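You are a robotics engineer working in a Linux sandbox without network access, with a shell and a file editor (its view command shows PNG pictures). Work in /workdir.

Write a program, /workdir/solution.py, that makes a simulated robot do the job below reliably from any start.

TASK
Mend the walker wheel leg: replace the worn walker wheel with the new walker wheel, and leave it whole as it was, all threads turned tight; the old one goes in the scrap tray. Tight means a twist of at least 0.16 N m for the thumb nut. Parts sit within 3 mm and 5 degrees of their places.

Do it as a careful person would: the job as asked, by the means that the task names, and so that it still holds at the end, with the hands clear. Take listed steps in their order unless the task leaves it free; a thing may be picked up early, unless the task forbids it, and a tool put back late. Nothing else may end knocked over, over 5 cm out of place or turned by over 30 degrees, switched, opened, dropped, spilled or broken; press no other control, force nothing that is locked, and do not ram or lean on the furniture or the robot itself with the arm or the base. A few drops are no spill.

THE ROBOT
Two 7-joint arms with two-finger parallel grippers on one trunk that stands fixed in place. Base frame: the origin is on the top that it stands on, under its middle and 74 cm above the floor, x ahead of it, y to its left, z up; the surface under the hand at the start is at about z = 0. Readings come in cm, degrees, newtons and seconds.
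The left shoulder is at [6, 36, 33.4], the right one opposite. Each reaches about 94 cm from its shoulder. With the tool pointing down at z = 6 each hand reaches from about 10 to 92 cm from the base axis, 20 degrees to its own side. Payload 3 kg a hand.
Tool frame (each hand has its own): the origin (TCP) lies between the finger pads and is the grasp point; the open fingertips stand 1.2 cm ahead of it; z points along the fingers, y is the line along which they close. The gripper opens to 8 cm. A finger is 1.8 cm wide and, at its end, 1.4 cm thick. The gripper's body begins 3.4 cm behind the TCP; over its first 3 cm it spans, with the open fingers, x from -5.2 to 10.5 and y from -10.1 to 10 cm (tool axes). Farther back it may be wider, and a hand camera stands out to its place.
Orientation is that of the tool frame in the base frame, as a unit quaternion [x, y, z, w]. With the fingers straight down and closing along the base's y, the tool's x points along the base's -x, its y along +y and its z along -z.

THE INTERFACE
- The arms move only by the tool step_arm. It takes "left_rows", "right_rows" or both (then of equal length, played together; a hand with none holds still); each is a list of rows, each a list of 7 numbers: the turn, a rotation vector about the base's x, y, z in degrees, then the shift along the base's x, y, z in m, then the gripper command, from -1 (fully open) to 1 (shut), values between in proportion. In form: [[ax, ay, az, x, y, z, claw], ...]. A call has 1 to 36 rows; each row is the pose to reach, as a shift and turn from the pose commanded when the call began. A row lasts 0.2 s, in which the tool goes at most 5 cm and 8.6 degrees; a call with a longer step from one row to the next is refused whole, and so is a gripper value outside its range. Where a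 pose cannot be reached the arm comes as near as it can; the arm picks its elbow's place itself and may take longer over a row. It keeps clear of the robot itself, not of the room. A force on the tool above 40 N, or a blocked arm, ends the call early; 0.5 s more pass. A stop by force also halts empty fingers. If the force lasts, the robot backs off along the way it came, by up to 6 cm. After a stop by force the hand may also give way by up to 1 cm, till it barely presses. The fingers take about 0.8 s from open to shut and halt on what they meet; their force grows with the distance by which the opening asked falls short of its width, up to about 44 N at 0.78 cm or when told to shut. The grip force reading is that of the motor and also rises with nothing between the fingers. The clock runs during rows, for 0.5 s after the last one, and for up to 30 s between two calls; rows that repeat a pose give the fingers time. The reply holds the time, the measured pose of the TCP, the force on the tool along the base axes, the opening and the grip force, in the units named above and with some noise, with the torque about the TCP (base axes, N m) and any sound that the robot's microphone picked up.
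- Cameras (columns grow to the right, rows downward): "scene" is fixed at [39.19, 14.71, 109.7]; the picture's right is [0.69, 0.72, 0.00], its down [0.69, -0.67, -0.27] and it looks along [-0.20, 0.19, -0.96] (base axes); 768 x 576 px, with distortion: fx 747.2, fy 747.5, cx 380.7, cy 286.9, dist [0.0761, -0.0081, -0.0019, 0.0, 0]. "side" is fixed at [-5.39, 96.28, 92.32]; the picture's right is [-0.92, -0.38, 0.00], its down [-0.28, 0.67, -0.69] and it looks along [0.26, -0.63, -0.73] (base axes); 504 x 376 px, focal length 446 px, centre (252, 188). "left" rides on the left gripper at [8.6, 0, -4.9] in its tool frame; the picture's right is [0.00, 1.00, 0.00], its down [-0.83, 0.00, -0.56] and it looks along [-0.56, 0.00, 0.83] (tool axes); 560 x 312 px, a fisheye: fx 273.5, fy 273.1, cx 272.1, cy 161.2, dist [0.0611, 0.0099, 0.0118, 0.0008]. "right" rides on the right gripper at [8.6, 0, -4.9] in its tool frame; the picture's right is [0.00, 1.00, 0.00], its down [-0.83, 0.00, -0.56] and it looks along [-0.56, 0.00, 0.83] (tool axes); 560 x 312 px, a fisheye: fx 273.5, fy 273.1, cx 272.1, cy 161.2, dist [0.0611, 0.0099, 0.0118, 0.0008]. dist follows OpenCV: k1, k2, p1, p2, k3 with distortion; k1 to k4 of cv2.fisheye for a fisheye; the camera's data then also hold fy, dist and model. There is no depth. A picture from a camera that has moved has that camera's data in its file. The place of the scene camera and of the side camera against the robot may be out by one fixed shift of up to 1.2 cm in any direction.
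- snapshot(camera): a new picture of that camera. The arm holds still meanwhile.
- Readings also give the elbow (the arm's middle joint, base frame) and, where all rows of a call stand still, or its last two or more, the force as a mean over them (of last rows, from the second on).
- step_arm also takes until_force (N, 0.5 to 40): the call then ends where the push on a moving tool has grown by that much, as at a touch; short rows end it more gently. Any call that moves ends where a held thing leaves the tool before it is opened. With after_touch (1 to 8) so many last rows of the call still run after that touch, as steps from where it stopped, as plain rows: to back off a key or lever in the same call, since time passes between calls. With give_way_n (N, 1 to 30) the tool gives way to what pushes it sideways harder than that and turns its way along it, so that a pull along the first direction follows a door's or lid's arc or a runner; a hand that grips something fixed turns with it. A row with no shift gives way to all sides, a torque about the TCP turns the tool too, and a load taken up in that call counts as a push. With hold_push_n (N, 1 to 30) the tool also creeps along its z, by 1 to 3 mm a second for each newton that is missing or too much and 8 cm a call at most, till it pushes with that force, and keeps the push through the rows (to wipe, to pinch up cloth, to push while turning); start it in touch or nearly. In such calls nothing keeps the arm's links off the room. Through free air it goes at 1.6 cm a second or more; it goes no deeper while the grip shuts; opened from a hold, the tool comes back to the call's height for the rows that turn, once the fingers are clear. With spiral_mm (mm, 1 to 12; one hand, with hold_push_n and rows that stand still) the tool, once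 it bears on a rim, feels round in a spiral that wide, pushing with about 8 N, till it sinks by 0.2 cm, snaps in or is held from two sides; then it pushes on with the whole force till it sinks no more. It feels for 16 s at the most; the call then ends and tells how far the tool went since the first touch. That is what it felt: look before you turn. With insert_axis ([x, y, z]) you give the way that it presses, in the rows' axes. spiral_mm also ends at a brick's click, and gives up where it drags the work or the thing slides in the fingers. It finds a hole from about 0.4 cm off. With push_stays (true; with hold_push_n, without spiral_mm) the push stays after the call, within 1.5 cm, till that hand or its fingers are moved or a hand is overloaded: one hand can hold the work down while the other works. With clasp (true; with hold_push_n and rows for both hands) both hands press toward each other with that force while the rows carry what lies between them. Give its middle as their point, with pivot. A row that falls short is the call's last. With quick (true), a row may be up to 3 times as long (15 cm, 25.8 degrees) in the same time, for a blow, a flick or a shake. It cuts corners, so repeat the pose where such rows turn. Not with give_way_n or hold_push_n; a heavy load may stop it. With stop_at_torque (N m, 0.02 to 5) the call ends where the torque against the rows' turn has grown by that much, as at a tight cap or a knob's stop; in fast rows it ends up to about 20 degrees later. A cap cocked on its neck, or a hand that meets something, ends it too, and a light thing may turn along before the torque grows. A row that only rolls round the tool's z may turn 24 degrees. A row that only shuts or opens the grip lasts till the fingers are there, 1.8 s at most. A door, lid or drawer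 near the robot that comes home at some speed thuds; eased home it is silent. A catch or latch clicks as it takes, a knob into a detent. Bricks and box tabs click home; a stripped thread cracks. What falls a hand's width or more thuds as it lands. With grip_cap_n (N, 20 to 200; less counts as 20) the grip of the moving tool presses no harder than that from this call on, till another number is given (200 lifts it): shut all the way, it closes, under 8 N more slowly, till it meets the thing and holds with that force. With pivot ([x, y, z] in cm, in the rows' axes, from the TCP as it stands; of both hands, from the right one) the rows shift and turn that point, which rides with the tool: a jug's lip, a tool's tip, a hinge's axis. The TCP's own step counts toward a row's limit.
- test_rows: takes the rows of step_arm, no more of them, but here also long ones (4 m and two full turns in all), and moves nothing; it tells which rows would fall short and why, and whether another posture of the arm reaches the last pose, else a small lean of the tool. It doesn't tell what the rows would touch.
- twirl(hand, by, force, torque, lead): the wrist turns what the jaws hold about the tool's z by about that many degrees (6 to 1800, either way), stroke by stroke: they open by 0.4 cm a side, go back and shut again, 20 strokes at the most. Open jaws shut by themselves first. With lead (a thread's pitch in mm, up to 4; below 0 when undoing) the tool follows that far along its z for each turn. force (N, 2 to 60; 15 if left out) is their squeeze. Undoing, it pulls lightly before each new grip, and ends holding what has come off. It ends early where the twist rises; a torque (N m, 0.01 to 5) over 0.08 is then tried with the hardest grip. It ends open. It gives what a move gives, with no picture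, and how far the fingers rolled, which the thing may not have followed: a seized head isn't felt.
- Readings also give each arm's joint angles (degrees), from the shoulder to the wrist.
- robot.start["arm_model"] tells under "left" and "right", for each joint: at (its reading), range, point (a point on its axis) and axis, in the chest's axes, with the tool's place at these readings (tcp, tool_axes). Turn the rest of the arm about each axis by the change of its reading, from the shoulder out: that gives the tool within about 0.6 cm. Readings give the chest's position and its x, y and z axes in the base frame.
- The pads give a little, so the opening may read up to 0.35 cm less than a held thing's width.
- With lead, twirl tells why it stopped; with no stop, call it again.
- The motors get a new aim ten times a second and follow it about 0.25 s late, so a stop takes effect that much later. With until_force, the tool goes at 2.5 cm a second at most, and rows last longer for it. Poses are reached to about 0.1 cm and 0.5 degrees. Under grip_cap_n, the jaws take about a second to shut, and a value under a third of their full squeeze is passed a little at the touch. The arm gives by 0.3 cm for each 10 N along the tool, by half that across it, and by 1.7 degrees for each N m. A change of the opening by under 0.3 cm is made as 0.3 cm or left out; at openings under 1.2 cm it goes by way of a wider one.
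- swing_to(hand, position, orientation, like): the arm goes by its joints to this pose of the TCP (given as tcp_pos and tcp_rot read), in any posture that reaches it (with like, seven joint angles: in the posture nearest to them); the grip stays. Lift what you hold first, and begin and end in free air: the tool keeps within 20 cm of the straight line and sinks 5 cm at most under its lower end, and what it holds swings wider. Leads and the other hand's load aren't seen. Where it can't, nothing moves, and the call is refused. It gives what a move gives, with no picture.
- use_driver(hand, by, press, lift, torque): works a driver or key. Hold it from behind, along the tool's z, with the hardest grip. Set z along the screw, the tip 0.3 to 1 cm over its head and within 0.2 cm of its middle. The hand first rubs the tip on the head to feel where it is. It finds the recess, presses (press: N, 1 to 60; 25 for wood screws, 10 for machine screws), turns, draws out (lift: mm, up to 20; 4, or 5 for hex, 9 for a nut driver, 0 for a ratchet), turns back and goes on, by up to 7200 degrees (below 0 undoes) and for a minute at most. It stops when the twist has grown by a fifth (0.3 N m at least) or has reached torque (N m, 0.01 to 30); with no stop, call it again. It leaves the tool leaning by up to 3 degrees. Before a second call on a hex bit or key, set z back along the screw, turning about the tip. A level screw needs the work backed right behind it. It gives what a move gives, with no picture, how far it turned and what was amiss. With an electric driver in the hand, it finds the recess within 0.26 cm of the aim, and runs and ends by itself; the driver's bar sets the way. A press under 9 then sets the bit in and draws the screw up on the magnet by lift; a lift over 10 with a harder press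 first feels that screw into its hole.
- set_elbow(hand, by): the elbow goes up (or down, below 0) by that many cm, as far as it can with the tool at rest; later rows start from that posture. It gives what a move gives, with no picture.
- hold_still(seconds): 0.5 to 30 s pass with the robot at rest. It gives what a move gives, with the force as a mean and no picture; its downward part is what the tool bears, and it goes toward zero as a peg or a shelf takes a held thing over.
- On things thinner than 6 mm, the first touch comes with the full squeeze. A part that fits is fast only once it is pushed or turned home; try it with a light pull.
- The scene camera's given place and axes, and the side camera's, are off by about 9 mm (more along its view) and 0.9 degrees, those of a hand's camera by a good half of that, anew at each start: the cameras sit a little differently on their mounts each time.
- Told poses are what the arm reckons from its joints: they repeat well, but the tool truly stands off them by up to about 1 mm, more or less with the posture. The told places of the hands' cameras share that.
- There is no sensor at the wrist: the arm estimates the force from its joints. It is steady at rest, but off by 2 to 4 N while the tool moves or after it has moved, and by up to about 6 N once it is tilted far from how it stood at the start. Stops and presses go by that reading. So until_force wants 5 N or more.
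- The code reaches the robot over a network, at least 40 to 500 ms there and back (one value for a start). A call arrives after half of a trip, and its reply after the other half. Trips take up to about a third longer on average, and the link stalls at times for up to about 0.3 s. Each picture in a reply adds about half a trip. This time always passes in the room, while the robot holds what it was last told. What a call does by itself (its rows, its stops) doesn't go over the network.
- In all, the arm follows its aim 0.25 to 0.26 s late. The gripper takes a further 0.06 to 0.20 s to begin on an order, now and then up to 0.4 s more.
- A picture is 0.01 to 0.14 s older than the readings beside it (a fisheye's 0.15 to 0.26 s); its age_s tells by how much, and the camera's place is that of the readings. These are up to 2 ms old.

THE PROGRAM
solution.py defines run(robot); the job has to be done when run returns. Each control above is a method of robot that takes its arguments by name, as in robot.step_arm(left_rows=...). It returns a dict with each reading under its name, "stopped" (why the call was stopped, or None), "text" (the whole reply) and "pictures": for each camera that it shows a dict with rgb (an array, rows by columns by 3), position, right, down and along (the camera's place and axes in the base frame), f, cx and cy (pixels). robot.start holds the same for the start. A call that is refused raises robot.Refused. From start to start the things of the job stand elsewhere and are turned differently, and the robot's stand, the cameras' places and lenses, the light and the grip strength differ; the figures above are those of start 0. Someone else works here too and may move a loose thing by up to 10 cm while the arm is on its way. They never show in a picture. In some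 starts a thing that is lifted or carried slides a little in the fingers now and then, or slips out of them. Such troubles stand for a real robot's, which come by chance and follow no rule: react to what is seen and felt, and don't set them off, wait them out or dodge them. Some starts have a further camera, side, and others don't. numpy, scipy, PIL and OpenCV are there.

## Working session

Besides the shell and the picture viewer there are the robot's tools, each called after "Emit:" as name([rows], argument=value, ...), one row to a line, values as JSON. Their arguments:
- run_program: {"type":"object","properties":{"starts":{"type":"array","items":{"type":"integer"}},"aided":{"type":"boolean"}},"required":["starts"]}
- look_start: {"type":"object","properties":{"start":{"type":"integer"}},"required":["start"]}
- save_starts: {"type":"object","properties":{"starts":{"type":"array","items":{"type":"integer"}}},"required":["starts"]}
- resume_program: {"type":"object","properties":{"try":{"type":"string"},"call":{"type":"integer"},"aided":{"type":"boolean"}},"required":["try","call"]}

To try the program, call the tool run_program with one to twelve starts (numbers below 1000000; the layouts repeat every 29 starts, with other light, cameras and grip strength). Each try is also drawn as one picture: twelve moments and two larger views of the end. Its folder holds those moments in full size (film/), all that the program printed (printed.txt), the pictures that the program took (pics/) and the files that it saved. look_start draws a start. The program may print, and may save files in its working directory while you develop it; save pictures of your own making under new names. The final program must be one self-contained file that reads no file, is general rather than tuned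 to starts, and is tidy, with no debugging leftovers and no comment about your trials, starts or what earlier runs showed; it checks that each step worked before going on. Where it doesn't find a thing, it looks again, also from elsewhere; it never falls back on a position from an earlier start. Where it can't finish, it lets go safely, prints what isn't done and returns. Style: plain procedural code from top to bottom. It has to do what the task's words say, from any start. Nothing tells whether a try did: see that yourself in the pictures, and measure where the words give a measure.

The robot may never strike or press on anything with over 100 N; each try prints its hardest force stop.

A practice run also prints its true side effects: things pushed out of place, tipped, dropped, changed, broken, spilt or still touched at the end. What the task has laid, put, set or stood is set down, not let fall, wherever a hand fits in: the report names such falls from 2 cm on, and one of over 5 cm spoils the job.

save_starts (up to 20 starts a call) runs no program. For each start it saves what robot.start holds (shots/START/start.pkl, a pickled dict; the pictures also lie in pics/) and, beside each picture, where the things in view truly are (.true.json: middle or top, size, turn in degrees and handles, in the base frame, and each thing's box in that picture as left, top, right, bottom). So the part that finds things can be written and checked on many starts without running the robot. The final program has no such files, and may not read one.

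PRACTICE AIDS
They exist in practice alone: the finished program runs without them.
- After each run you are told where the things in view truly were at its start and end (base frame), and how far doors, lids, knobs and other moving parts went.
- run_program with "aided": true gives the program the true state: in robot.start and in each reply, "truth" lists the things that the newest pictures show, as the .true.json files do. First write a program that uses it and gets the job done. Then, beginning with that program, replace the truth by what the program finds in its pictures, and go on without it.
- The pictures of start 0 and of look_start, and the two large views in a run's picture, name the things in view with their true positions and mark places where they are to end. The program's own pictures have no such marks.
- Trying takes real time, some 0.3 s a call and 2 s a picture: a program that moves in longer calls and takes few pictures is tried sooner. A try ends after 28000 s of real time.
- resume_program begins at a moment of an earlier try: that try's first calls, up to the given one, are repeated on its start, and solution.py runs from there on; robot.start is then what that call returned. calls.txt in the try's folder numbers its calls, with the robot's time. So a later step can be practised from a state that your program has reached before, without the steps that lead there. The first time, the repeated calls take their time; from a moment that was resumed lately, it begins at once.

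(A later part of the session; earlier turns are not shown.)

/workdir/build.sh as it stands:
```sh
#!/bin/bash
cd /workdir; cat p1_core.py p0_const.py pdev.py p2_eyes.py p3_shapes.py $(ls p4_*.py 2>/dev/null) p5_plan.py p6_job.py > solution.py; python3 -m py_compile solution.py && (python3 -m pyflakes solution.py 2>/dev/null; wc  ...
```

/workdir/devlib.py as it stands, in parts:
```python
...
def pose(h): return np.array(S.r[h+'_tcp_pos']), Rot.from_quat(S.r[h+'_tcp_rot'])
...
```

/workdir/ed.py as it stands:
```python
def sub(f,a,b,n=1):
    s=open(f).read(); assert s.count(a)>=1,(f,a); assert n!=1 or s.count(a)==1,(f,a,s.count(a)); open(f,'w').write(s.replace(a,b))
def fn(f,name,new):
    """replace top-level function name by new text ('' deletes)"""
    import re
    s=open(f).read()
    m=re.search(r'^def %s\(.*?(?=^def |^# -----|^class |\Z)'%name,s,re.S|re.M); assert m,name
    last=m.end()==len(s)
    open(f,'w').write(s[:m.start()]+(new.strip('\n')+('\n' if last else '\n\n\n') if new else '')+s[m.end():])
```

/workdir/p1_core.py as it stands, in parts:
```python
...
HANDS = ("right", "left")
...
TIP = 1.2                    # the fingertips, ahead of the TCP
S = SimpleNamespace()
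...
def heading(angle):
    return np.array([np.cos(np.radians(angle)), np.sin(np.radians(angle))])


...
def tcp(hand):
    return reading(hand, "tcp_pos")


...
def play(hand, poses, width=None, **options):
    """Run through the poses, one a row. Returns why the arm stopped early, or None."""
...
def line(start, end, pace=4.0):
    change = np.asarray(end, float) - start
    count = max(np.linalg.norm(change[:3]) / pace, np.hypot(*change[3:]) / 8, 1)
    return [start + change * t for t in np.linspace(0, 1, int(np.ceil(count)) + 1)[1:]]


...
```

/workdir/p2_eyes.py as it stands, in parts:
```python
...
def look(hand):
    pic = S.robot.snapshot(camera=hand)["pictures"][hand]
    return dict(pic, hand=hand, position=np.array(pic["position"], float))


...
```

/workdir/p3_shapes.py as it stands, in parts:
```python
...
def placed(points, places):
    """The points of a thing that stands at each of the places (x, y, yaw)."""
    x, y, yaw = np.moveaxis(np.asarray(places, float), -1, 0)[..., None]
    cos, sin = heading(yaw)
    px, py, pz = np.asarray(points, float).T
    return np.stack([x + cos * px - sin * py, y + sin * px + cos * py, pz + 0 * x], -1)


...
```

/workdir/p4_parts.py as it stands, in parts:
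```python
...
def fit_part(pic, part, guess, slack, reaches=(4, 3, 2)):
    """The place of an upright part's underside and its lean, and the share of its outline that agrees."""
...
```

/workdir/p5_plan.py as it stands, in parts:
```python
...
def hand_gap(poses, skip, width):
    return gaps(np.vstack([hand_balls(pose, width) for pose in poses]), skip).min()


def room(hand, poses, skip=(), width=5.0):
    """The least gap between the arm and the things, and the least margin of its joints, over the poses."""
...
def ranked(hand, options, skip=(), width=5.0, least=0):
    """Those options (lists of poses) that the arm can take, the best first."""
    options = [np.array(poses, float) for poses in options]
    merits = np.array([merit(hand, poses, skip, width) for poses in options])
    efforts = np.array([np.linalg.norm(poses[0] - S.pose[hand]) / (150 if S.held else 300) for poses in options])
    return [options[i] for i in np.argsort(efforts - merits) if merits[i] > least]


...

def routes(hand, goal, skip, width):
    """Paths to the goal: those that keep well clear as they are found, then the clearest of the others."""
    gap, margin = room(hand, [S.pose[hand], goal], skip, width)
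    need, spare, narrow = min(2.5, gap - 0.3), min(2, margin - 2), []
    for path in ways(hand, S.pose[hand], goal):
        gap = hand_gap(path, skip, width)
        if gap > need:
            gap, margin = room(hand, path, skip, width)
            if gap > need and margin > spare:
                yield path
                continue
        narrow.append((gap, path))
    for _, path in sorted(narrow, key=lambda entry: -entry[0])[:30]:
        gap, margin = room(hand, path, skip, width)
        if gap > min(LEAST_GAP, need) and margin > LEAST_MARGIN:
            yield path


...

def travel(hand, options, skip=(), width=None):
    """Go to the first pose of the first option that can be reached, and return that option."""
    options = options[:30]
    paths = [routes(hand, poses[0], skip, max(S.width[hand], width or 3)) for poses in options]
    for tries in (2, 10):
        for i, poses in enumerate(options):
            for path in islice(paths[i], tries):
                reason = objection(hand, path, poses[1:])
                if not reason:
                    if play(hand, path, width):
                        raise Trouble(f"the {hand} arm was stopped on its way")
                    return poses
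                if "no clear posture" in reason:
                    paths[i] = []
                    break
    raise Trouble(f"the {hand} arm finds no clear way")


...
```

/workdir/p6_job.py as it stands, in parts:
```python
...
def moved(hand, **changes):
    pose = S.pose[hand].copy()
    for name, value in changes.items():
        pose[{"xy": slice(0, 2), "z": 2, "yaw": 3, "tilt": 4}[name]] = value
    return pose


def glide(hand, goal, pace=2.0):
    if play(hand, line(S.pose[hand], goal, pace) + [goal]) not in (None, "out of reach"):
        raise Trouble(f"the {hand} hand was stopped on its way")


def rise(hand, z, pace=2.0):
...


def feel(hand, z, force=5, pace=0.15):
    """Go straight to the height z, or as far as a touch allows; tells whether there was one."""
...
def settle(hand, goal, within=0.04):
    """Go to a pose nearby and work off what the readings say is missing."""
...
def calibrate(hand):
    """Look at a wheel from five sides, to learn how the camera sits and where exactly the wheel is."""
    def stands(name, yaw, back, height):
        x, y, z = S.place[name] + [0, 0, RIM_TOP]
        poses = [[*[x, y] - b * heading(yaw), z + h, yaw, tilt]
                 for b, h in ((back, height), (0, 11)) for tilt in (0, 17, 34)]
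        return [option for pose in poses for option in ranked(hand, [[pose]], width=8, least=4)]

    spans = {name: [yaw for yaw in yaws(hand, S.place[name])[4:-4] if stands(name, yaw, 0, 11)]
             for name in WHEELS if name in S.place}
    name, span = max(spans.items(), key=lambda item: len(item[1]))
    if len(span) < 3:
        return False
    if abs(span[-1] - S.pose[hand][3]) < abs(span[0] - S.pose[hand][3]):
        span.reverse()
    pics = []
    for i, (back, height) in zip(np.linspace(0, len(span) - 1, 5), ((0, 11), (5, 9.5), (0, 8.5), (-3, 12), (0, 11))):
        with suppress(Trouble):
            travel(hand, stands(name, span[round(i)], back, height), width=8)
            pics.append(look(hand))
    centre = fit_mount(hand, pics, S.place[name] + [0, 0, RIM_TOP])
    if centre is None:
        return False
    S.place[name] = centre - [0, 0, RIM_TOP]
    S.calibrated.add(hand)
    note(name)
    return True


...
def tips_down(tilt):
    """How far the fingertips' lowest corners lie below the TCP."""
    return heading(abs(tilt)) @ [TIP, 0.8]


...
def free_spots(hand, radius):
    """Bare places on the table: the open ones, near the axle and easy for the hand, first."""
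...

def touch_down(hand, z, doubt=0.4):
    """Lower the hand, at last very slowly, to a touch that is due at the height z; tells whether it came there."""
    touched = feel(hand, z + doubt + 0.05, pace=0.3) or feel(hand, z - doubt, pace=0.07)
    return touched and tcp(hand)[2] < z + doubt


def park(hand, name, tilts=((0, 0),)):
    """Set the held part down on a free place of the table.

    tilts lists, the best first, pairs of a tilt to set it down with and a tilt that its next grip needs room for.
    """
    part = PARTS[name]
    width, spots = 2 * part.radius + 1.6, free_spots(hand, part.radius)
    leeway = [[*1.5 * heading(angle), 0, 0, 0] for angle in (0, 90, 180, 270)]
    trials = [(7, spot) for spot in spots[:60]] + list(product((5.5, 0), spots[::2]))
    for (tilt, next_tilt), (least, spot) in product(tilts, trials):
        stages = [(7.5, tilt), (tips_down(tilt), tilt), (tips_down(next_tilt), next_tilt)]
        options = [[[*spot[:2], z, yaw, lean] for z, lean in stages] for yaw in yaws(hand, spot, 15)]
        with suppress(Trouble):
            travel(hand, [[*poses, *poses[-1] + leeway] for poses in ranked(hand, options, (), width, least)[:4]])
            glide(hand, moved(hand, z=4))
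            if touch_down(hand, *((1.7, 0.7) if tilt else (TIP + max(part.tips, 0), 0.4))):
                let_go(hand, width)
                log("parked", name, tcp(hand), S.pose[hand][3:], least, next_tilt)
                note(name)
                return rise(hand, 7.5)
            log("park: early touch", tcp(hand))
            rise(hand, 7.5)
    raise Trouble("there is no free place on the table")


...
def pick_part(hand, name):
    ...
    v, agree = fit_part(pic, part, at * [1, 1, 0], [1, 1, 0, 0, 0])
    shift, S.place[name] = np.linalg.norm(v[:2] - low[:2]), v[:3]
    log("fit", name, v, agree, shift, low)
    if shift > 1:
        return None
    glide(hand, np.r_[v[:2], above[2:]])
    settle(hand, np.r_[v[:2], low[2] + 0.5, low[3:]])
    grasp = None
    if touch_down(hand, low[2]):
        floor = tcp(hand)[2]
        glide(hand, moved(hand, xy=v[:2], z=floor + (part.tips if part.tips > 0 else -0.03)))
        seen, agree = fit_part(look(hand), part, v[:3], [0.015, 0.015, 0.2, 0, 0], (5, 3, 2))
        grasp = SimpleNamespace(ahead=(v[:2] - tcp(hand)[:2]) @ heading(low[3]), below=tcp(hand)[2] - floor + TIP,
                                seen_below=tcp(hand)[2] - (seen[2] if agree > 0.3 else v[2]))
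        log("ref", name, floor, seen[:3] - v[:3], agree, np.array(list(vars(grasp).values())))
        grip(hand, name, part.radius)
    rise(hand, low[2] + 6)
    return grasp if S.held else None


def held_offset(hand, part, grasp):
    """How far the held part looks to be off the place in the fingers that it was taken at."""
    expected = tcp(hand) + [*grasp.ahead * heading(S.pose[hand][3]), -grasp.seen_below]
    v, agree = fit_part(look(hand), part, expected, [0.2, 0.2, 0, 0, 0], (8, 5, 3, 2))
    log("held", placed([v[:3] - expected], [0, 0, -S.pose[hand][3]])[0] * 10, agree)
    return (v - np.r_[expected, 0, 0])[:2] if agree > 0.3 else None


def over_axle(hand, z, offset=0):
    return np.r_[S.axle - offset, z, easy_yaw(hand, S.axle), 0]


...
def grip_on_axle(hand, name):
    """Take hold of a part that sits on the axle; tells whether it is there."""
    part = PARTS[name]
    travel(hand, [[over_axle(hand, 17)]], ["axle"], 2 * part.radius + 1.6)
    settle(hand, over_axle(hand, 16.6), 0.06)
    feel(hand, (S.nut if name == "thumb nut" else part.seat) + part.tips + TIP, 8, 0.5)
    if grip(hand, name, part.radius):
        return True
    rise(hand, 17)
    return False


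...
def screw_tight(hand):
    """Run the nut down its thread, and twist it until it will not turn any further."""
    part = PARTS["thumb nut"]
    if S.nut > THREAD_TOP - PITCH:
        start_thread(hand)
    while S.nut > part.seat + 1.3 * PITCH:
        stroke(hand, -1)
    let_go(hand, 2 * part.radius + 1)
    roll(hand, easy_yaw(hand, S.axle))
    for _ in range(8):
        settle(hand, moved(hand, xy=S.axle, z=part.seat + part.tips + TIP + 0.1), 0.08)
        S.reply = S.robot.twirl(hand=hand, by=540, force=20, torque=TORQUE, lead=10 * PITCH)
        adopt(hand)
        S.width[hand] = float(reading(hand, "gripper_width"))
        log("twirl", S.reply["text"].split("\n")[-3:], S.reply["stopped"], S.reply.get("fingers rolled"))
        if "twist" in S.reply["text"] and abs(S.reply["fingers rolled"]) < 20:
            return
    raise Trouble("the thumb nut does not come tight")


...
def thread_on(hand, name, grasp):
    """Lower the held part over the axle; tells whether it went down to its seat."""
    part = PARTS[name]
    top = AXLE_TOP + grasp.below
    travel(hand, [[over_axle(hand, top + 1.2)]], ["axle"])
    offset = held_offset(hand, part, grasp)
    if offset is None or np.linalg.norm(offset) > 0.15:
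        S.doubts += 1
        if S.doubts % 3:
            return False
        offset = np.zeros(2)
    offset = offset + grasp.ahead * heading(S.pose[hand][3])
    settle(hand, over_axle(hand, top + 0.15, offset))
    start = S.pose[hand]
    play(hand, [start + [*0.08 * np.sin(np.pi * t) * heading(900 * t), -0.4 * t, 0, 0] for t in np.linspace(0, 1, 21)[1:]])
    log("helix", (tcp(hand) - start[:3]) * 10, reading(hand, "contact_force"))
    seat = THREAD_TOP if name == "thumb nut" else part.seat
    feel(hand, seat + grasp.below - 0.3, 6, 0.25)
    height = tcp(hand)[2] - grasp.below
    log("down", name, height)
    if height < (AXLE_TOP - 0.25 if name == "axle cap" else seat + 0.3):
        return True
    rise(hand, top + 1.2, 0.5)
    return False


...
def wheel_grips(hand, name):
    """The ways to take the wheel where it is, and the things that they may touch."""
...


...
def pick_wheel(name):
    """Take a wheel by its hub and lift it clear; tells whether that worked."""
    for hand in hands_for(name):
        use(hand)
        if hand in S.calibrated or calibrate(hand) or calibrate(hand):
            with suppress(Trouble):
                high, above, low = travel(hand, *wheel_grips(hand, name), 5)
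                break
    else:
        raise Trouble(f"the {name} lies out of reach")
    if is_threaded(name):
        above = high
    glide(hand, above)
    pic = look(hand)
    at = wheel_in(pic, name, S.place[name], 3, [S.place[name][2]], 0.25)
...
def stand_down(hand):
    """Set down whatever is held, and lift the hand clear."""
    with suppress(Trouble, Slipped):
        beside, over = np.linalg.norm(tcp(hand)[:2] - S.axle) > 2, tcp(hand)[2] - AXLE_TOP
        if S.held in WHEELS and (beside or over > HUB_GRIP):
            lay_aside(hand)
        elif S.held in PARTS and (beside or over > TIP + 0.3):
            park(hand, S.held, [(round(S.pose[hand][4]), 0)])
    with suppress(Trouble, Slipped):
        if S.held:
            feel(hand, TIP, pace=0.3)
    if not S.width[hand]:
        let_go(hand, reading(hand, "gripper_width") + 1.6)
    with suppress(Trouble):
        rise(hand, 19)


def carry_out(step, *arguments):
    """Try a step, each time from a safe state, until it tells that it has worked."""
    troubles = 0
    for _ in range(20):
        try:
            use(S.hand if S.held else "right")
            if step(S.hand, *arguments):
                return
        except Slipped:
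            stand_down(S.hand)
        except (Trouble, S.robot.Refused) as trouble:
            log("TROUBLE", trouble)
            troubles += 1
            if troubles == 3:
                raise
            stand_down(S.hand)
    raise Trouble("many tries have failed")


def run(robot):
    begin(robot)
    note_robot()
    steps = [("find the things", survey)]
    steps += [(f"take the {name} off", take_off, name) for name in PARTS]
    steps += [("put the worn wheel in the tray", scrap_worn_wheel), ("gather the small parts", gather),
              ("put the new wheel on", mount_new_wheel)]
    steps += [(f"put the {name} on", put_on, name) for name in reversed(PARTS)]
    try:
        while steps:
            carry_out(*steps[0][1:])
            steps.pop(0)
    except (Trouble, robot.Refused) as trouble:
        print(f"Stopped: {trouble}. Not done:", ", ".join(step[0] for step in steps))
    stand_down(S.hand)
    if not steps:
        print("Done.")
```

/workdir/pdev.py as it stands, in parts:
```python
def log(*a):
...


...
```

```bash
cd /workdir; python3 - <<'E'
from ed import *
# travel without skip
sub('p5_plan.py','def routes(hand, goal, skip, width):','def routes(hand, goal, width):')
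sub('p5_plan.py','room(hand, [S.pose[hand], goal], skip, width)','room(hand, [S.pose[hand], goal], (), width)')
sub('p5_plan.py','gap = hand_gap(path, skip, width)','gap = hand_gap(path, (), width)')
sub('p5_plan.py','room(hand, path, skip, width)','room(hand, path, (), width)',2)
sub('p5_plan.py','def travel(hand, options, skip=(), width=None):','def travel(hand, options, width=None):')
sub('p5_plan.py','routes(hand, poses[0], skip, max','routes(hand, poses[0], max')
sub('p6_job.py','''    travel(hand, [[over_axle(hand, 17)]], ["axle"], 2 * part.radius + 1.6)
''','''    travel(hand, [[over_axle(hand, 19)]], 2 * part.radius + 1.6)
''')
sub('p6_job.py','''    rise(hand, 17)
    return False''','''    rise(hand, 19)
    return False''')
sub('p6_job.py','travel(hand, *wheel_grips(hand, name), 5)','travel(hand, wheel_grips(hand, name)[0], 5)')
# threading
fn('p6_job.py','held_offset','''
def held_offset(hand, part, grasp):
    """How far, ahead and to the left, the held part looks to be off the place in the fingers that it was taken at."""
    yaw = S.pose[hand][3]
    expected = tcp(hand) + [*grasp.ahead * heading(yaw), -grasp.seen_below]
    v, agree = fit_part(look(hand), part, expected, [0.2, 0.2, 0, 0, 0], (8, 5, 3, 2))
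    log("held", placed([v[:3] - expected], [0, 0, -S.pose[hand][3]])[0] * 10, agree)
    return placed([v[:3] - expected], [0, 0, -yaw])[0, :2] if agree > 0.2 else np.full(2, np.inf)
''')
sub('p6_job.py','''    travel(hand, [[over_axle(hand, top + 1.2)]], ["axle"])
    offset = held_offset(hand, part, grasp)
    if offset is None or np.linalg.norm(offset) > 0.15:
        S.doubts += 1
        if S.doubts % 3:
            return False
        offset = np.zeros(2)
    offset = offset + grasp.ahead * heading(S.pose[hand][3])
    settle(hand, over_axle(hand, top + 0.15, offset))
''','''    travel(hand, [[over_axle(hand, top + 3)]])
    glide(hand, moved(hand, z=top + 1.2))
    offset, yaw = held_offset(hand, part, grasp), S.pose[hand][3]
    if np.linalg.norm(offset) > 0.3:
        S.doubts += 1
        if S.doubts % 3:
            return False
        offset = np.zeros(2)
    settle(hand, over_axle(hand, top + 0.15, grasp.ahead * heading(yaw) + 0.6 * offset[1] * heading(yaw + 90)))
''')
sub('p6_job.py','''    for _ in range(8):
        settle(hand, moved(hand, xy=S.axle, z=part.seat + part.tips + TIP + 0.1), 0.08)''','''    tight = 0
    for _ in range(8):
        settle(hand, moved(hand, xy=S.axle, z=part.seat + part.tips + TIP + 0.1), 0.08)''')
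sub('p6_job.py','''        if "twist" in S.reply["text"] and abs(S.reply["fingers rolled"]) < 20:
            return
''','''        tight = tight + 1 if "rose to the torque" in (S.reply["stopped"] or "") else 0
        if tight == 2:
            return
''')
sub('p6_job.py','"""Run the nut down its thread, and twist it until it will not turn any further."""','"""Run the nut down its thread, and twist it until it has twice withstood the whole torque."""')
# table touches
fn('p6_job.py','touch_down','''
def touch_down(hand, z, doubt=0.4, lowest=0.0):
    """Lower the hand, at last very slowly, to a touch that is due at the height z, or to the lowest height.

    Tells whether it came that far.
    """
    if not feel(hand, z + doubt + 0.05, pace=0.3):
        feel(hand, max(z - doubt, lowest), pace=0.07)
    return tcp(hand)[2] < z + doubt
''')
sub('p6_job.py','''        with suppress(Trouble):
            travel(hand, [[*poses, *poses[-1] + leeway] for poses in ranked(hand, options, (), width, least)[:4]])
            glide(hand, moved(hand, z=4))
            if touch_down(hand, *((1.7, 0.7) if tilt else (TIP + max(part.tips, 0), 0.4))):''','''        with suppress(Trouble):
            travel(hand, [[*poses, *poses[-1] + leeway] for poses in ranked(hand, options, (), width, least)[:4]])
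            if touch_down(hand, *((1.7, 0.7) if tilt else (TIP + max(part.tips, 0), 0.4)), tips_down(tilt) + 0.1):''')
sub('p6_job.py','''            log("park: early touch", tcp(hand))
            rise(hand, 7.5)
''','''            log("park: early touch", tcp(hand))
            taken.append(spot)
            rise(hand, 7.5)
''')
sub('p6_job.py','''    for (tilt, next_tilt), (least, spot) in product(tilts, trials):
''','''    for (tilt, next_tilt), (least, spot) in product(tilts, trials):
        if any(np.linalg.norm(spot - other) < 7 for other in taken):
            continue
''')
sub('p6_job.py','width, spots = 2 * part.radius + 1.6, free_spots(hand, part.radius)','width, spots, taken = 2 * part.radius + 1.6, free_spots(hand, part.radius), []')
sub('p6_job.py','''    if touch_down(hand, low[2]):
        floor = tcp(hand)[2]
        glide(hand, moved(hand, xy=v[:2], z=floor + (part.tips if part.tips > 0 else -0.03)))
''','''    if touch_down(hand, TIP, 0.4, TIP + part.tips) if part.tips > 0 else touch_down(hand, TIP):
        floor = TIP if part.tips > 0 else tcp(hand)[2]
        glide(hand, moved(hand, xy=v[:2], z=floor + max(part.tips, -0.03)))
''')
sub('p6_job.py','''def carry_out(step''','''def back_off():
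    """Draw both hands straight back from whatever stands at the wall."""
    for hand in HANDS:
        play(hand, line(S.pose[hand], np.r_[min(S.pose[hand][0], 46), S.pose[hand][1:]]))


def carry_out(step''')
sub('p6_job.py','''    try:
        while steps:''','''    try:
        back_off()
        while steps:''')
E
grep -n "travel(" p5_plan.py p6_job.py | grep -v "def " | cut -c1-160; sed -n '/^def pick_part/,/^def held_offset/p' p6_job.py
```

```text
p5_plan.py:180:        travel(hand, [[near]])
p6_job.py:81:            travel(hand, options, width=None if S.held else 8)
p6_job.py:196:            travel(hand, stands(name, span[round(i)], back, height), width=8)
p6_job.py:263:            travel(hand, [[*poses, *poses[-1] + leeway] for poses in ranked(hand, options, (), width, least)[:4]])
p6_job.py:301:                    travel(hand, views(hand, guess, 15, easy_yaw(hand, guess) + side + np.array([-25, 0, 25]), (0, 15)))
p6_job.py:344:    taken = travel(hand, [poses for _, poses, _ in choices], width=width)
p6_job.py:382:        _, above, low = travel(hand, table_grips(hand, S.place[name], name), width=2 * part.radius + 1.6)
p6_job.py:431:    travel(hand, [[over_axle(hand, 19)]], 2 * part.radius + 1.6)
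p6_job.py:534:    travel(hand, [[over_axle(hand, top + 3)]])
p6_job.py:629:                high, above, low = travel(hand, wheel_grips(hand, name)[0], 5)
p6_job.py:673:    high, _, low = travel(hand, wheel_stands(hand, place, 8.5, skip))
p6_job.py:720:    high, _, low = travel(hand, wheel_stands(hand, seat, 9.3, ["axle"]))
def pick_part(hand, name):
    """Take a part that stands on the table. Returns how it sits in the fingers, or None."""
    part = PARTS[name]
    S.ready.discard(name)
    try:
        _, above, low = travel(hand, table_grips(hand, S.place[name], name), width=2 * part.radius + 1.6)
    except Trouble:
        return fetch(hand, name, *find_part(hand, name))
    del S.blocks[name]
    pic = look(hand)
    score, at = spot_part(pic, part, S.place[name] * [1, 1, 0], 2)
    log("part", name, score, at)
    if score < 0.55:
        return None
    v, agree = fit_part(pic, part, at * [1, 1, 0], [1, 1, 0, 0, 0])
    shift, S.place[name] = np.linalg.norm(v[:2] - low[:2]), v[:3]
    log("fit", name, v, agree, shift, low)
    if shift > 1:
        return None
    glide(hand, np.r_[v[:2], above[2:]])
    settle(hand, np.r_[v[:2], low[2] + 0.5, low[3:]])
    grasp = None
    if touch_down(hand, TIP, 0.4, TIP + part.tips) if part.tips > 0 else touch_down(hand, TIP):
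        floor = TIP if part.tips > 0 else tcp(hand)[2]
        glide(hand, moved(hand, xy=v[:2], z=floor + max(part.tips, -0.03)))
        seen, agree = fit_part(look(hand), part, v[:3], [0.015, 0.015, 0.2, 0, 0], (5, 3, 2))
        grasp = SimpleNamespace(ahead=(v[:2] - tcp(hand)[:2]) @ heading(low[3]), below=tcp(hand)[2] - floor + TIP,
                                seen_below=tcp(hand)[2] - (seen[2] if agree > 0.3 else v[2]))
        log("ref", name, floor, seen[:3] - v[:3], agree, np.array(list(vars(grasp).values())))
        grip(hand, name, part.radius)
    rise(hand, low[2] + 6)
    return grasp if S.held else None


def held_offset(hand, part, grasp):
```

```bash
cd /workdir; python3 - <<'E'
from ed import *
fn('p6_job.py','touch_down','''
def touch_down(hand, lowest, highest):
    """Lower the hand, at last very slowly, to a touch or to the lowest height; tells whether it came below the highest."""
    if not feel(hand, highest + 0.05, pace=0.3):
        feel(hand, lowest, pace=0.07)
    return tcp(hand)[2] < highest
''')
sub('p6_job.py','''            if touch_down(hand, *((1.7, 0.7) if tilt else (TIP + max(part.tips, 0), 0.4)), tips_down(tilt) + 0.1):''',
'''            if touch_down(hand, tips_down(tilt) + 0.1, (2.4 if tilt else TIP + part.tips + 0.5) + 0.5 * len(taken)):''')
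sub('p6_job.py','''    settle(hand, np.r_[v[:2], low[2] + 0.5, low[3:]])
    grasp = None
    if touch_down(hand, TIP, 0.4, TIP + part.tips) if part.tips > 0 else touch_down(hand, TIP):
        floor = TIP if part.tips > 0 else tcp(hand)[2]
        glide(hand, moved(hand, xy=v[:2], z=floor + max(part.tips, -0.03)))
''','''    height, grasp = TIP + part.tips, None
    settle(hand, np.r_[v[:2], height + 0.6, low[3:]])
    if touch_down(hand, height, height + 0.4):
        glide(hand, moved(hand, xy=v[:2], z=height if part.tips > 0 else tcp(hand)[2] - 0.03))
''')
sub('p6_job.py','below=tcp(hand)[2] - floor + TIP,','below=tcp(hand)[2],')
sub('p6_job.py','log("ref", name, floor, ','log("ref", name, tcp(hand)[2], ')
E
./build.sh
```

```text
1617 solution.py
```

Emit:
run_program(starts=[128,134,135,136,137,138,141,142,143,144,147,150])

```text
start 128: the program ran to its end; ended at 601 s after 323 calls; force stops 0; side effects: none; picture: runs/035_start128/film.png
truly, at the start (base frame, cm): new walker wheel middle [23.2, -17.4, 1.7], turned -172.0 degrees; spacer bush middle [36.0, 4.0, 10.5], turned -90.0 degrees; axle washer middle [36.0, 4.0, 11.3], turned -90.0 degrees; thumb nut middle [36.0, 4.0, 12.2], turned -90.0 degrees; axle cap middle [36.0, 4.0, 14.1], turned -90.0 degrees; worn walker wheel middle [36.0, 4.0, 8.1], turned -90.0 degrees; scrap top [56.4, -13.3, 0.4], turned -93.0 degrees; wheel leaflet middle [55.7, 21.7, 13.3], turned -94.0 degrees; scrap tray middle [56.4, -13.3, 1.8], turned -93.0 degrees; knurled knob middle [41.0, -41.0, 1.0], turned -90.0 degrees; window lid middle [33.0, -42.5, 1.2], turned -90.0 degrees
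truly, at the end (base frame, cm): new walker wheel middle [36.1, 4.0, 8.1], turned -177.0 degrees; spacer bush middle [36.0, 4.0, 10.5], turned -60.0 degrees; axle washer middle [36.0, 3.9, 11.3], turned -75.0 degrees; thumb nut middle [36.0, 4.0, 12.2], turned -77.0 degrees; axle cap middle [36.0, 4.0, 14.1], turned -73.0 degrees; worn walker wheel middle [56.6, -13.2, 2.1], turned -119.0 degrees; scrap top [56.5, -13.3, 0.4], turned -93.0 degrees; peg board middle [23.5, 20.0, 0.9], turned -90.0 degrees; wheel leaflet middle [55.7, 21.7, 13.3], turned -94.0 degrees; scrap tray middle [56.5, -13.3, 1.8], turned -93.0 degrees
Done.

start 134: the program ran to its end; ended at 766 s after 457 calls; force stops 0; side effects: none; picture: runs/035_start134/film.png
truly, at the start (base frame, cm): new walker wheel middle [22.5, -18.0, 1.7], turned -148.0 degrees; spacer bush middle [36.0, 14.0, 10.5], turned -90.0 degrees; axle washer middle [36.0, 14.0, 11.3], turned -90.0 degrees; thumb nut middle [36.0, 14.0, 12.2], turned -90.0 degrees; axle cap middle [36.0, 14.0, 14.1], turned -90.0 degrees; worn walker wheel middle [36.0, 14.0, 8.1], turned -90.0 degrees; scrap top [45.5, -7.8, 0.4], turned -61.0 degrees; wheel leaflet middle [60.5, 30.2, 13.3], turned -86.0 degrees; scrap tray middle [45.5, -7.8, 1.8], turned -61.0 degrees
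truly, at the end (base frame, cm): new walker wheel middle [36.0, 14.0, 8.1], turned -147.0 degrees; spacer bush middle [36.0, 14.0, 10.5], turned -92.0 degrees; axle washer middle [36.0, 14.1, 11.3], turned 111.0 degrees; thumb nut middle [36.0, 14.0, 12.2], turned -41.0 degrees; axle cap middle [36.0, 14.0, 14.1], turned -120.0 degrees; worn walker wheel middle [45.5, -8.0, 2.1], turned -94.0 degrees; scrap top [45.5, -7.8, 0.4], turned -61.0 degrees; peg board middle [23.5, 30.0, 0.9], turned -90.0 degrees; scrap tray middle [45.5, -7.8, 1.8], turned -61.0 degrees; wheel leaflet middle [60.5, 30.2, 13.3], turned -86.0 degrees
Done.

start 135: the program ran to its end; ended at 768 s after 432 calls; force stops 0; side effects: none; picture: runs/035_start135/film.png
truly, at the start (base frame, cm): new walker wheel middle [20.9, -25.8, 1.7], turned 86.0 degrees; spacer bush middle [36.0, -6.0, 10.5], turned -90.0 degrees; axle washer middle [36.0, -6.0, 11.3], turned -90.0 degrees; thumb nut middle [36.0, -6.0, 12.2], turned -90.0 degrees; axle cap middle [36.0, -6.0, 14.1], turned -90.0 degrees; worn walker wheel middle [36.0, -6.0, 8.1], turned -90.0 degrees; scrap top [49.0, -29.1, 0.4], turned -116.0 degrees; wheel leaflet middle [54.7, 5.4, 13.3], turned -90.0 degrees; scrap tray middle [49.0, -29.1, 1.8], turned -116.0 degrees; knurled knob middle [41.0, -51.0, 1.0], turned -90.0 degrees; window lid middle [33.0, -52.5, 1.2], turned -90.0 degrees; alarm lens middle [25.0, -54.5, 1.2], turned -90.0 degrees
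truly, at the end (base frame, cm): new walker wheel middle [36.0, -6.0, 8.1], turned 92.0 degrees; spacer bush middle [36.0, -6.0, 10.5], turned -89.0 degrees; axle washer middle [36.0, -5.9, 11.3], turned -142.0 degrees; thumb nut middle [36.0, -6.0, 12.2], turned 143.0 degrees; axle cap middle [36.0, -6.0, 14.1], turned 71.0 degrees; worn walker wheel middle [49.0, -29.0, 2.1], turned 155.0 degrees; scrap top [49.0, -29.1, 0.4], turned -116.0 degrees; wheel leaflet middle [54.7, 5.4, 13.3], turned -90.0 degrees; peg board middle [23.5, 10.0, 0.9], turned -90.0 degrees; scrap tray middle [49.0, -29.1, 1.8], turned -116.0 degrees
Done.

start 136: the program ran to its end; ended at 590 s after 333 calls; force stops 0; side effects: none; picture: runs/035_start136/film.png
truly, at the start (base frame, cm): new walker wheel middle [18.3, -14.4, 1.7], turned -38.0 degrees; spacer bush middle [36.0, 4.0, 10.5], turned -90.0 degrees; axle washer middle [36.0, 4.0, 11.3], turned -90.0 degrees; thumb nut middle [36.0, 4.0, 12.2], turned -90.0 degrees; axle cap middle [36.0, 4.0, 14.1], turned -90.0 degrees; worn walker wheel middle [36.0, 4.0, 8.1], turned -90.0 degrees; scrap top [51.9, -19.2, 0.4], turned -89.0 degrees; wheel leaflet middle [59.6, 17.3, 13.3], turned -85.0 degrees; scrap tray middle [51.9, -19.2, 1.8], turned -89.0 degrees; knurled knob middle [41.0, -41.0, 1.0], turned -90.0 degrees; window lid middle [33.0, -42.5, 1.2], turned -90.0 degrees
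truly, at the end (base frame, cm): new walker wheel middle [36.0, 4.0, 8.1], turned -36.0 degrees; spacer bush middle [36.0, 4.0, 10.5], turned -92.0 degrees; axle washer middle [36.0, 4.0, 11.3], turned -76.0 degrees; thumb nut middle [36.0, 4.0, 12.2], turned -61.0 degrees; axle cap middle [36.0, 4.0, 14.1], turned -90.0 degrees; worn walker wheel middle [52.1, -19.2, 2.1], turned -94.0 degrees; scrap top [51.9, -19.2, 0.4], turned -89.0 degrees; peg board middle [23.5, 20.0, 0.9], turned -90.0 degrees; wheel leaflet middle [59.6, 17.3, 13.3], turned -85.0 degrees; scrap tray middle [51.9, -19.2, 1.8], turned -89.0 degrees
Done.

start 137: the program ran to its end; ended at 672 s after 348 calls; force stops 0; side effects: none; picture: runs/035_start137/film.png
truly, at the start (base frame, cm): new walker wheel middle [17.2, 2.3, 1.7], turned -35.0 degrees; spacer bush middle [31.0, 9.0, 10.5], turned -90.0 degrees; axle washer middle [31.0, 9.0, 11.3], turned -90.0 degrees; thumb nut middle [31.0, 9.0, 12.2], turned -90.0 degrees; axle cap middle [31.0, 9.0, 14.1], turned -90.0 degrees; worn walker wheel middle [31.0, 9.0, 8.1], turned -90.0 degrees; scrap top [36.4, -17.6, 0.4], turned -98.0 degrees; wheel leaflet middle [50.6, 27.7, 13.3], turned -92.0 degrees; scrap tray middle [36.4, -17.6, 1.8], turned -98.0 degrees; knurled knob middle [36.0, -36.0, 1.0], turned -90.0 degrees
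truly, at the end (base frame, cm): new walker wheel middle [31.0, 9.0, 8.1], turned -38.0 degrees; spacer bush middle [31.0, 9.1, 10.5], turned -81.0 degrees; axle washer middle [31.0, 8.9, 11.3], turned -109.0 degrees; thumb nut middle [31.0, 9.0, 12.2], turned -87.0 degrees; axle cap middle [31.0, 9.0, 14.1], turned 167.0 degrees; worn walker wheel middle [36.3, -17.6, 2.1], turned -100.0 degrees; scrap top [36.4, -17.6, 0.4], turned -98.0 degrees; peg board middle [18.5, 25.0, 0.9], turned -90.0 degrees; wheel leaflet middle [50.6, 27.7, 13.3], turned -92.0 degrees; scrap tray middle [36.4, -17.6, 1.8], turned -98.0 degrees
Done.

start 138: the program ran to its end; ended at 867 s after 505 calls; force stops 0; side effects: none; picture: runs/035_start138/film.png
truly, at the start (base frame, cm): new walker wheel middle [16.8, 7.4, 1.7], turned 91.0 degrees; spacer bush middle [31.0, 14.0, 10.5], turned -90.0 degrees; axle washer middle [31.0, 14.0, 11.3], turned -90.0 degrees; thumb nut middle [31.0, 14.0, 12.2], turned -90.0 degrees; axle cap middle [31.0, 14.0, 14.1], turned -90.0 degrees; worn walker wheel middle [31.0, 14.0, 8.1], turned -90.0 degrees; scrap top [38.3, -5.9, 0.4], turned -111.0 degrees; wheel leaflet middle [53.0, 34.7, 13.3], turned -95.0 degrees; scrap tray middle [38.3, -5.9, 1.8], turned -111.0 degrees; peg board middle [18.5, 30.0, 0.9], turned -90.0 degrees
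truly, at the end (base frame, cm): new walker wheel middle [31.0, 14.1, 8.1], turned 82.0 degrees; spacer bush middle [31.0, 14.0, 10.5], turned -95.0 degrees; axle washer middle [31.0, 13.9, 11.3], turned -94.0 degrees; thumb nut middle [31.0, 14.0, 12.2], turned 151.0 degrees; axle cap middle [31.0, 14.0, 14.1], turned -1.0 degrees; worn walker wheel middle [38.3, -6.2, 2.1], turned -98.0 degrees; scrap top [38.3, -5.9, 0.4], turned -111.0 degrees; peg board middle [18.5, 30.0, 0.9], turned -90.0 degrees; scrap tray middle [38.3, -5.9, 1.8], turned -111.0 degrees; wheel leaflet middle [53.0, 34.7, 13.3], turned -95.0 degrees
Done.

start 141: the program ran to its end; ended at 689 s after 336 calls; force stops 0; side effects: none; picture: runs/035_start141/film.png
truly, at the start (base frame, cm): new walker wheel middle [15.5, -8.1, 1.7], turned -127.0 degrees; spacer bush middle [36.0, 14.0, 10.5], turned -90.0 degrees; axle washer middle [36.0, 14.0, 11.3], turned -90.0 degrees; thumb nut middle [36.0, 14.0, 12.2], turned -90.0 degrees; axle cap middle [36.0, 14.0, 14.1], turned -90.0 degrees; worn walker wheel middle [36.0, 14.0, 8.1], turned -90.0 degrees; scrap top [39.9, -12.7, 0.4], turned -119.0 degrees; tablet stand middle [78.1, 51.7, 54.5], turned 85.0 degrees; tablet computer middle [79.8, 51.6, 57.1], turned 85.0 degrees; wheel leaflet middle [58.2, 23.9, 13.3], turned -92.0 degrees; scrap tray middle [39.9, -12.7, 1.8], turned -119.0 degrees; knurled knob middle [41.0, -31.0, 1.0], turned -90.0 degrees
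truly, at the end (base frame, cm): new walker wheel middle [35.9, 14.0, 8.1], turned -124.0 degrees; spacer bush middle [36.0, 14.0, 10.5], turned 85.0 degrees; axle washer middle [36.1, 14.0, 11.3], turned 13.0 degrees; thumb nut middle [36.0, 14.0, 12.2], turned 104.0 degrees; axle cap middle [36.0, 14.0, 14.1], turned -121.0 degrees; worn walker wheel middle [40.0, -12.6, 2.1], turned -94.0 degrees; scrap top [39.9, -12.7, 0.4], turned -119.0 degrees; wheel leaflet middle [58.2, 23.9, 13.3], turned -92.0 degrees; peg board middle [23.5, 30.0, 0.9], turned -90.0 degrees; scrap tray middle [39.9, -12.7, 1.8], turned -119.0 degrees
Done.

start 142: the program ran to its end; ended at 766 s after 399 calls; force stops 0; side effects: none; picture: runs/035_start142/film.png
truly, at the start (base frame, cm): new walker wheel middle [19.5, -14.9, 1.7], turned 172.0 degrees; spacer bush middle [36.0, 4.0, 10.5], turned -90.0 degrees; axle washer middle [36.0, 4.0, 11.3], turned -90.0 degrees; thumb nut middle [36.0, 4.0, 12.2], turned -90.0 degrees; axle cap middle [36.0, 4.0, 14.1], turned -90.0 degrees; worn walker wheel middle [36.0, 4.0, 8.1], turned -90.0 degrees; scrap top [39.0, -14.6, 0.4], turned 7.0 degrees; wheel leaflet middle [61.9, 14.5, 13.3], turned -90.0 degrees; scrap tray middle [39.0, -14.6, 1.8], turned 7.0 degrees; peg board middle [23.5, 20.0, 0.9], turned -90.0 degrees; knurled knob middle [41.0, -41.0, 1.0], turned -90.0 degrees
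truly, at the end (base frame, cm): new walker wheel middle [36.0, 4.0, 8.1], turned 167.0 degrees; spacer bush middle [36.0, 4.0, 10.5], turned 60.0 degrees; axle washer middle [36.0, 4.0, 11.3], turned 89.0 degrees; thumb nut middle [36.0, 4.0, 12.2], turned -154.0 degrees; axle cap middle [36.0, 4.0, 14.1], turned -51.0 degrees; worn walker wheel middle [39.0, -14.7, 2.1], turned -100.0 degrees; scrap top [39.0, -14.6, 0.4], turned 7.0 degrees; scrap tray middle [39.0, -14.6, 1.8], turned 7.0 degrees; peg board middle [23.5, 20.0, 0.9], turned -90.0 degrees; wheel leaflet middle [61.9, 14.5, 13.3], turned -90.0 degrees
Done.

start 143: the program ran to its end; ended at 611 s after 357 calls; force stops 1, the hardest at 40 N; side effects: none; picture: runs/035_start143/film.png
truly, at the start (base frame, cm): new walker wheel middle [15.5, -9.0, 1.7], turned -154.0 degrees; spacer bush middle [36.0, 4.0, 10.5], turned -90.0 degrees; axle washer middle [36.0, 4.0, 11.3], turned -90.0 degrees; thumb nut middle [36.0, 4.0, 12.2], turned -90.0 degrees; axle cap middle [36.0, 4.0, 14.1], turned -90.0 degrees; worn walker wheel middle [36.0, 4.0, 8.1], turned -90.0 degrees; scrap top [52.6, -12.1, 0.4], turned -105.0 degrees; wheel leaflet middle [54.9, 26.6, 13.3], turned -91.0 degrees; peg board middle [23.5, 20.0, 0.9], turned -90.0 degrees; scrap tray middle [52.6, -12.1, 1.8], turned -105.0 degrees; knurled knob middle [41.0, -41.0, 1.0], turned -90.0 degrees
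truly, at the end (base frame, cm): new walker wheel middle [35.9, 4.0, 8.1], turned -153.0 degrees; spacer bush middle [36.0, 4.0, 10.5], turned -91.0 degrees; axle washer middle [36.0, 3.9, 11.3], turned -73.0 degrees; thumb nut middle [36.0, 4.0, 12.2], turned 25.0 degrees; axle cap middle [36.0, 4.0, 14.1], turned 75.0 degrees; worn walker wheel middle [52.5, -12.1, 2.1], turned -46.0 degrees; scrap top [52.6, -12.1, 0.4], turned -105.0 degrees; peg board middle [23.5, 20.0, 0.9], turned -90.0 degrees; scrap tray middle [52.6, -12.1, 1.8], turned -105.0 degrees; wheel leaflet middle [54.9, 26.6, 13.3], turned -91.0 degrees
Done.

start 144: the program ran to its end; ended at 633 s after 322 calls; force stops 0; side effects: none; picture: runs/035_start144/film.png
truly, at the start (base frame, cm): new walker wheel middle [17.8, -5.8, 1.7], turned 72.0 degrees; spacer bush middle [36.0, 4.0, 10.5], turned -90.0 degrees; axle washer middle [36.0, 4.0, 11.3], turned -90.0 degrees; thumb nut middle [36.0, 4.0, 12.2], turned -90.0 degrees; axle cap middle [36.0, 4.0, 14.1], turned -90.0 degrees; worn walker wheel middle [36.0, 4.0, 8.1], turned -90.0 degrees; scrap top [39.5, -14.7, 0.4], turned -116.0 degrees; wheel leaflet middle [57.5, 26.0, 13.3], turned -101.0 degrees; scrap tray middle [39.5, -14.7, 1.8], turned -116.0 degrees; peg board middle [23.5, 20.0, 0.9], turned -90.0 degrees; knurled knob middle [41.0, -41.0, 1.0], turned -90.0 degrees
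truly, at the end (base frame, cm): new walker wheel middle [36.0, 4.0, 8.1], turned 77.0 degrees; spacer bush middle [36.1, 4.0, 10.5], turned -91.0 degrees; axle washer middle [36.0, 4.1, 11.3], turned -90.0 degrees; thumb nut middle [36.0, 4.0, 12.2], turned -60.0 degrees; axle cap middle [36.0, 4.0, 14.1], turned 42.0 degrees; worn walker wheel middle [39.4, -14.6, 2.1], turned -90.0 degrees; scrap top [39.5, -14.7, 0.4], turned -116.0 degrees; scrap tray middle [39.5, -14.7, 1.8], turned -116.0 degrees; peg board middle [23.5, 20.0, 0.9], turned -90.0 degrees; wheel leaflet middle [57.5, 26.0, 13.3], turned -101.0 degrees
Done.

start 147: the program ran to its end; ended at 633 s after 336 calls; force stops 0; side effects: none; picture: runs/035_start147/film.png
truly, at the start (base frame, cm): new walker wheel middle [24.0, 8.3, 1.7], turned -161.0 degrees; spacer bush middle [36.0, 14.0, 10.5], turned -90.0 degrees; axle washer middle [36.0, 14.0, 11.3], turned -90.0 degrees; thumb nut middle [36.0, 14.0, 12.2], turned -90.0 degrees; axle cap middle [36.0, 14.0, 14.1], turned -90.0 degrees; worn walker wheel middle [36.0, 14.0, 8.1], turned -90.0 degrees; scrap top [38.2, -12.6, 0.4], turned -109.0 degrees; wheel leaflet middle [56.3, 25.7, 13.3], turned -96.0 degrees; scrap tray middle [38.2, -12.6, 1.8], turned -109.0 degrees
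truly, at the end (base frame, cm): new walker wheel middle [36.0, 14.0, 8.1], turned -160.0 degrees; spacer bush middle [36.1, 14.0, 10.5], turned -92.0 degrees; axle washer middle [36.0, 14.0, 11.3], turned -91.0 degrees; thumb nut middle [36.0, 14.0, 12.2], turned 32.0 degrees; axle cap middle [36.0, 14.0, 14.1], turned -104.0 degrees; worn walker wheel middle [38.1, -12.5, 2.1], turned -93.0 degrees; scrap top [38.3, -12.6, 0.4], turned -109.0 degrees; wheel leaflet middle [56.3, 25.7, 13.3], turned -96.0 degrees; peg board middle [23.5, 30.0, 0.9], turned -90.0 degrees; scrap tray middle [38.3, -12.6, 1.8], turned -109.0 degrees
Done.

start 150: the program ran to its end; ended at 626 s after 353 calls; force stops 0; side effects: none; picture: runs/035_start150/film.png
truly, at the start (base frame, cm): new walker wheel middle [20.4, -20.2, 1.7], turned -116.0 degrees; spacer bush middle [36.0, 4.0, 10.5], turned -90.0 degrees; axle washer middle [36.0, 4.0, 11.3], turned -90.0 degrees; thumb nut middle [36.0, 4.0, 12.2], turned -90.0 degrees; axle cap middle [36.0, 4.0, 14.1], turned -90.0 degrees; worn walker wheel middle [36.0, 4.0, 8.1], turned -90.0 degrees; scrap top [45.2, -15.3, 0.4], turned -65.0 degrees; wheel leaflet middle [57.8, 21.7, 13.3], turned -80.0 degrees; knurled knob middle [41.0, -41.0, 1.0], turned -90.0 degrees
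truly, at the end (base frame, cm): new walker wheel middle [36.0, 4.0, 8.1], turned -46.0 degrees; spacer bush middle [36.0, 4.1, 10.5], turned -90.0 degrees; axle washer middle [36.0, 4.1, 11.3], turned -91.0 degrees; thumb nut middle [36.0, 4.0, 12.2], turned -94.0 degrees; axle cap middle [36.0, 4.0, 14.1], turned -73.0 degrees; worn walker wheel middle [45.2, -15.3, 2.1], turned -84.0 degrees; scrap top [45.2, -15.3, 0.4], turned -65.0 degrees; peg board middle [23.5, 20.0, 0.9], turned -90.0 degrees; scrap tray middle [45.2, -15.3, 1.8], turned -65.0 degrees; wheel leaflet middle [57.8, 21.7, 13.3], turned -80.0 degrees
Done.
```

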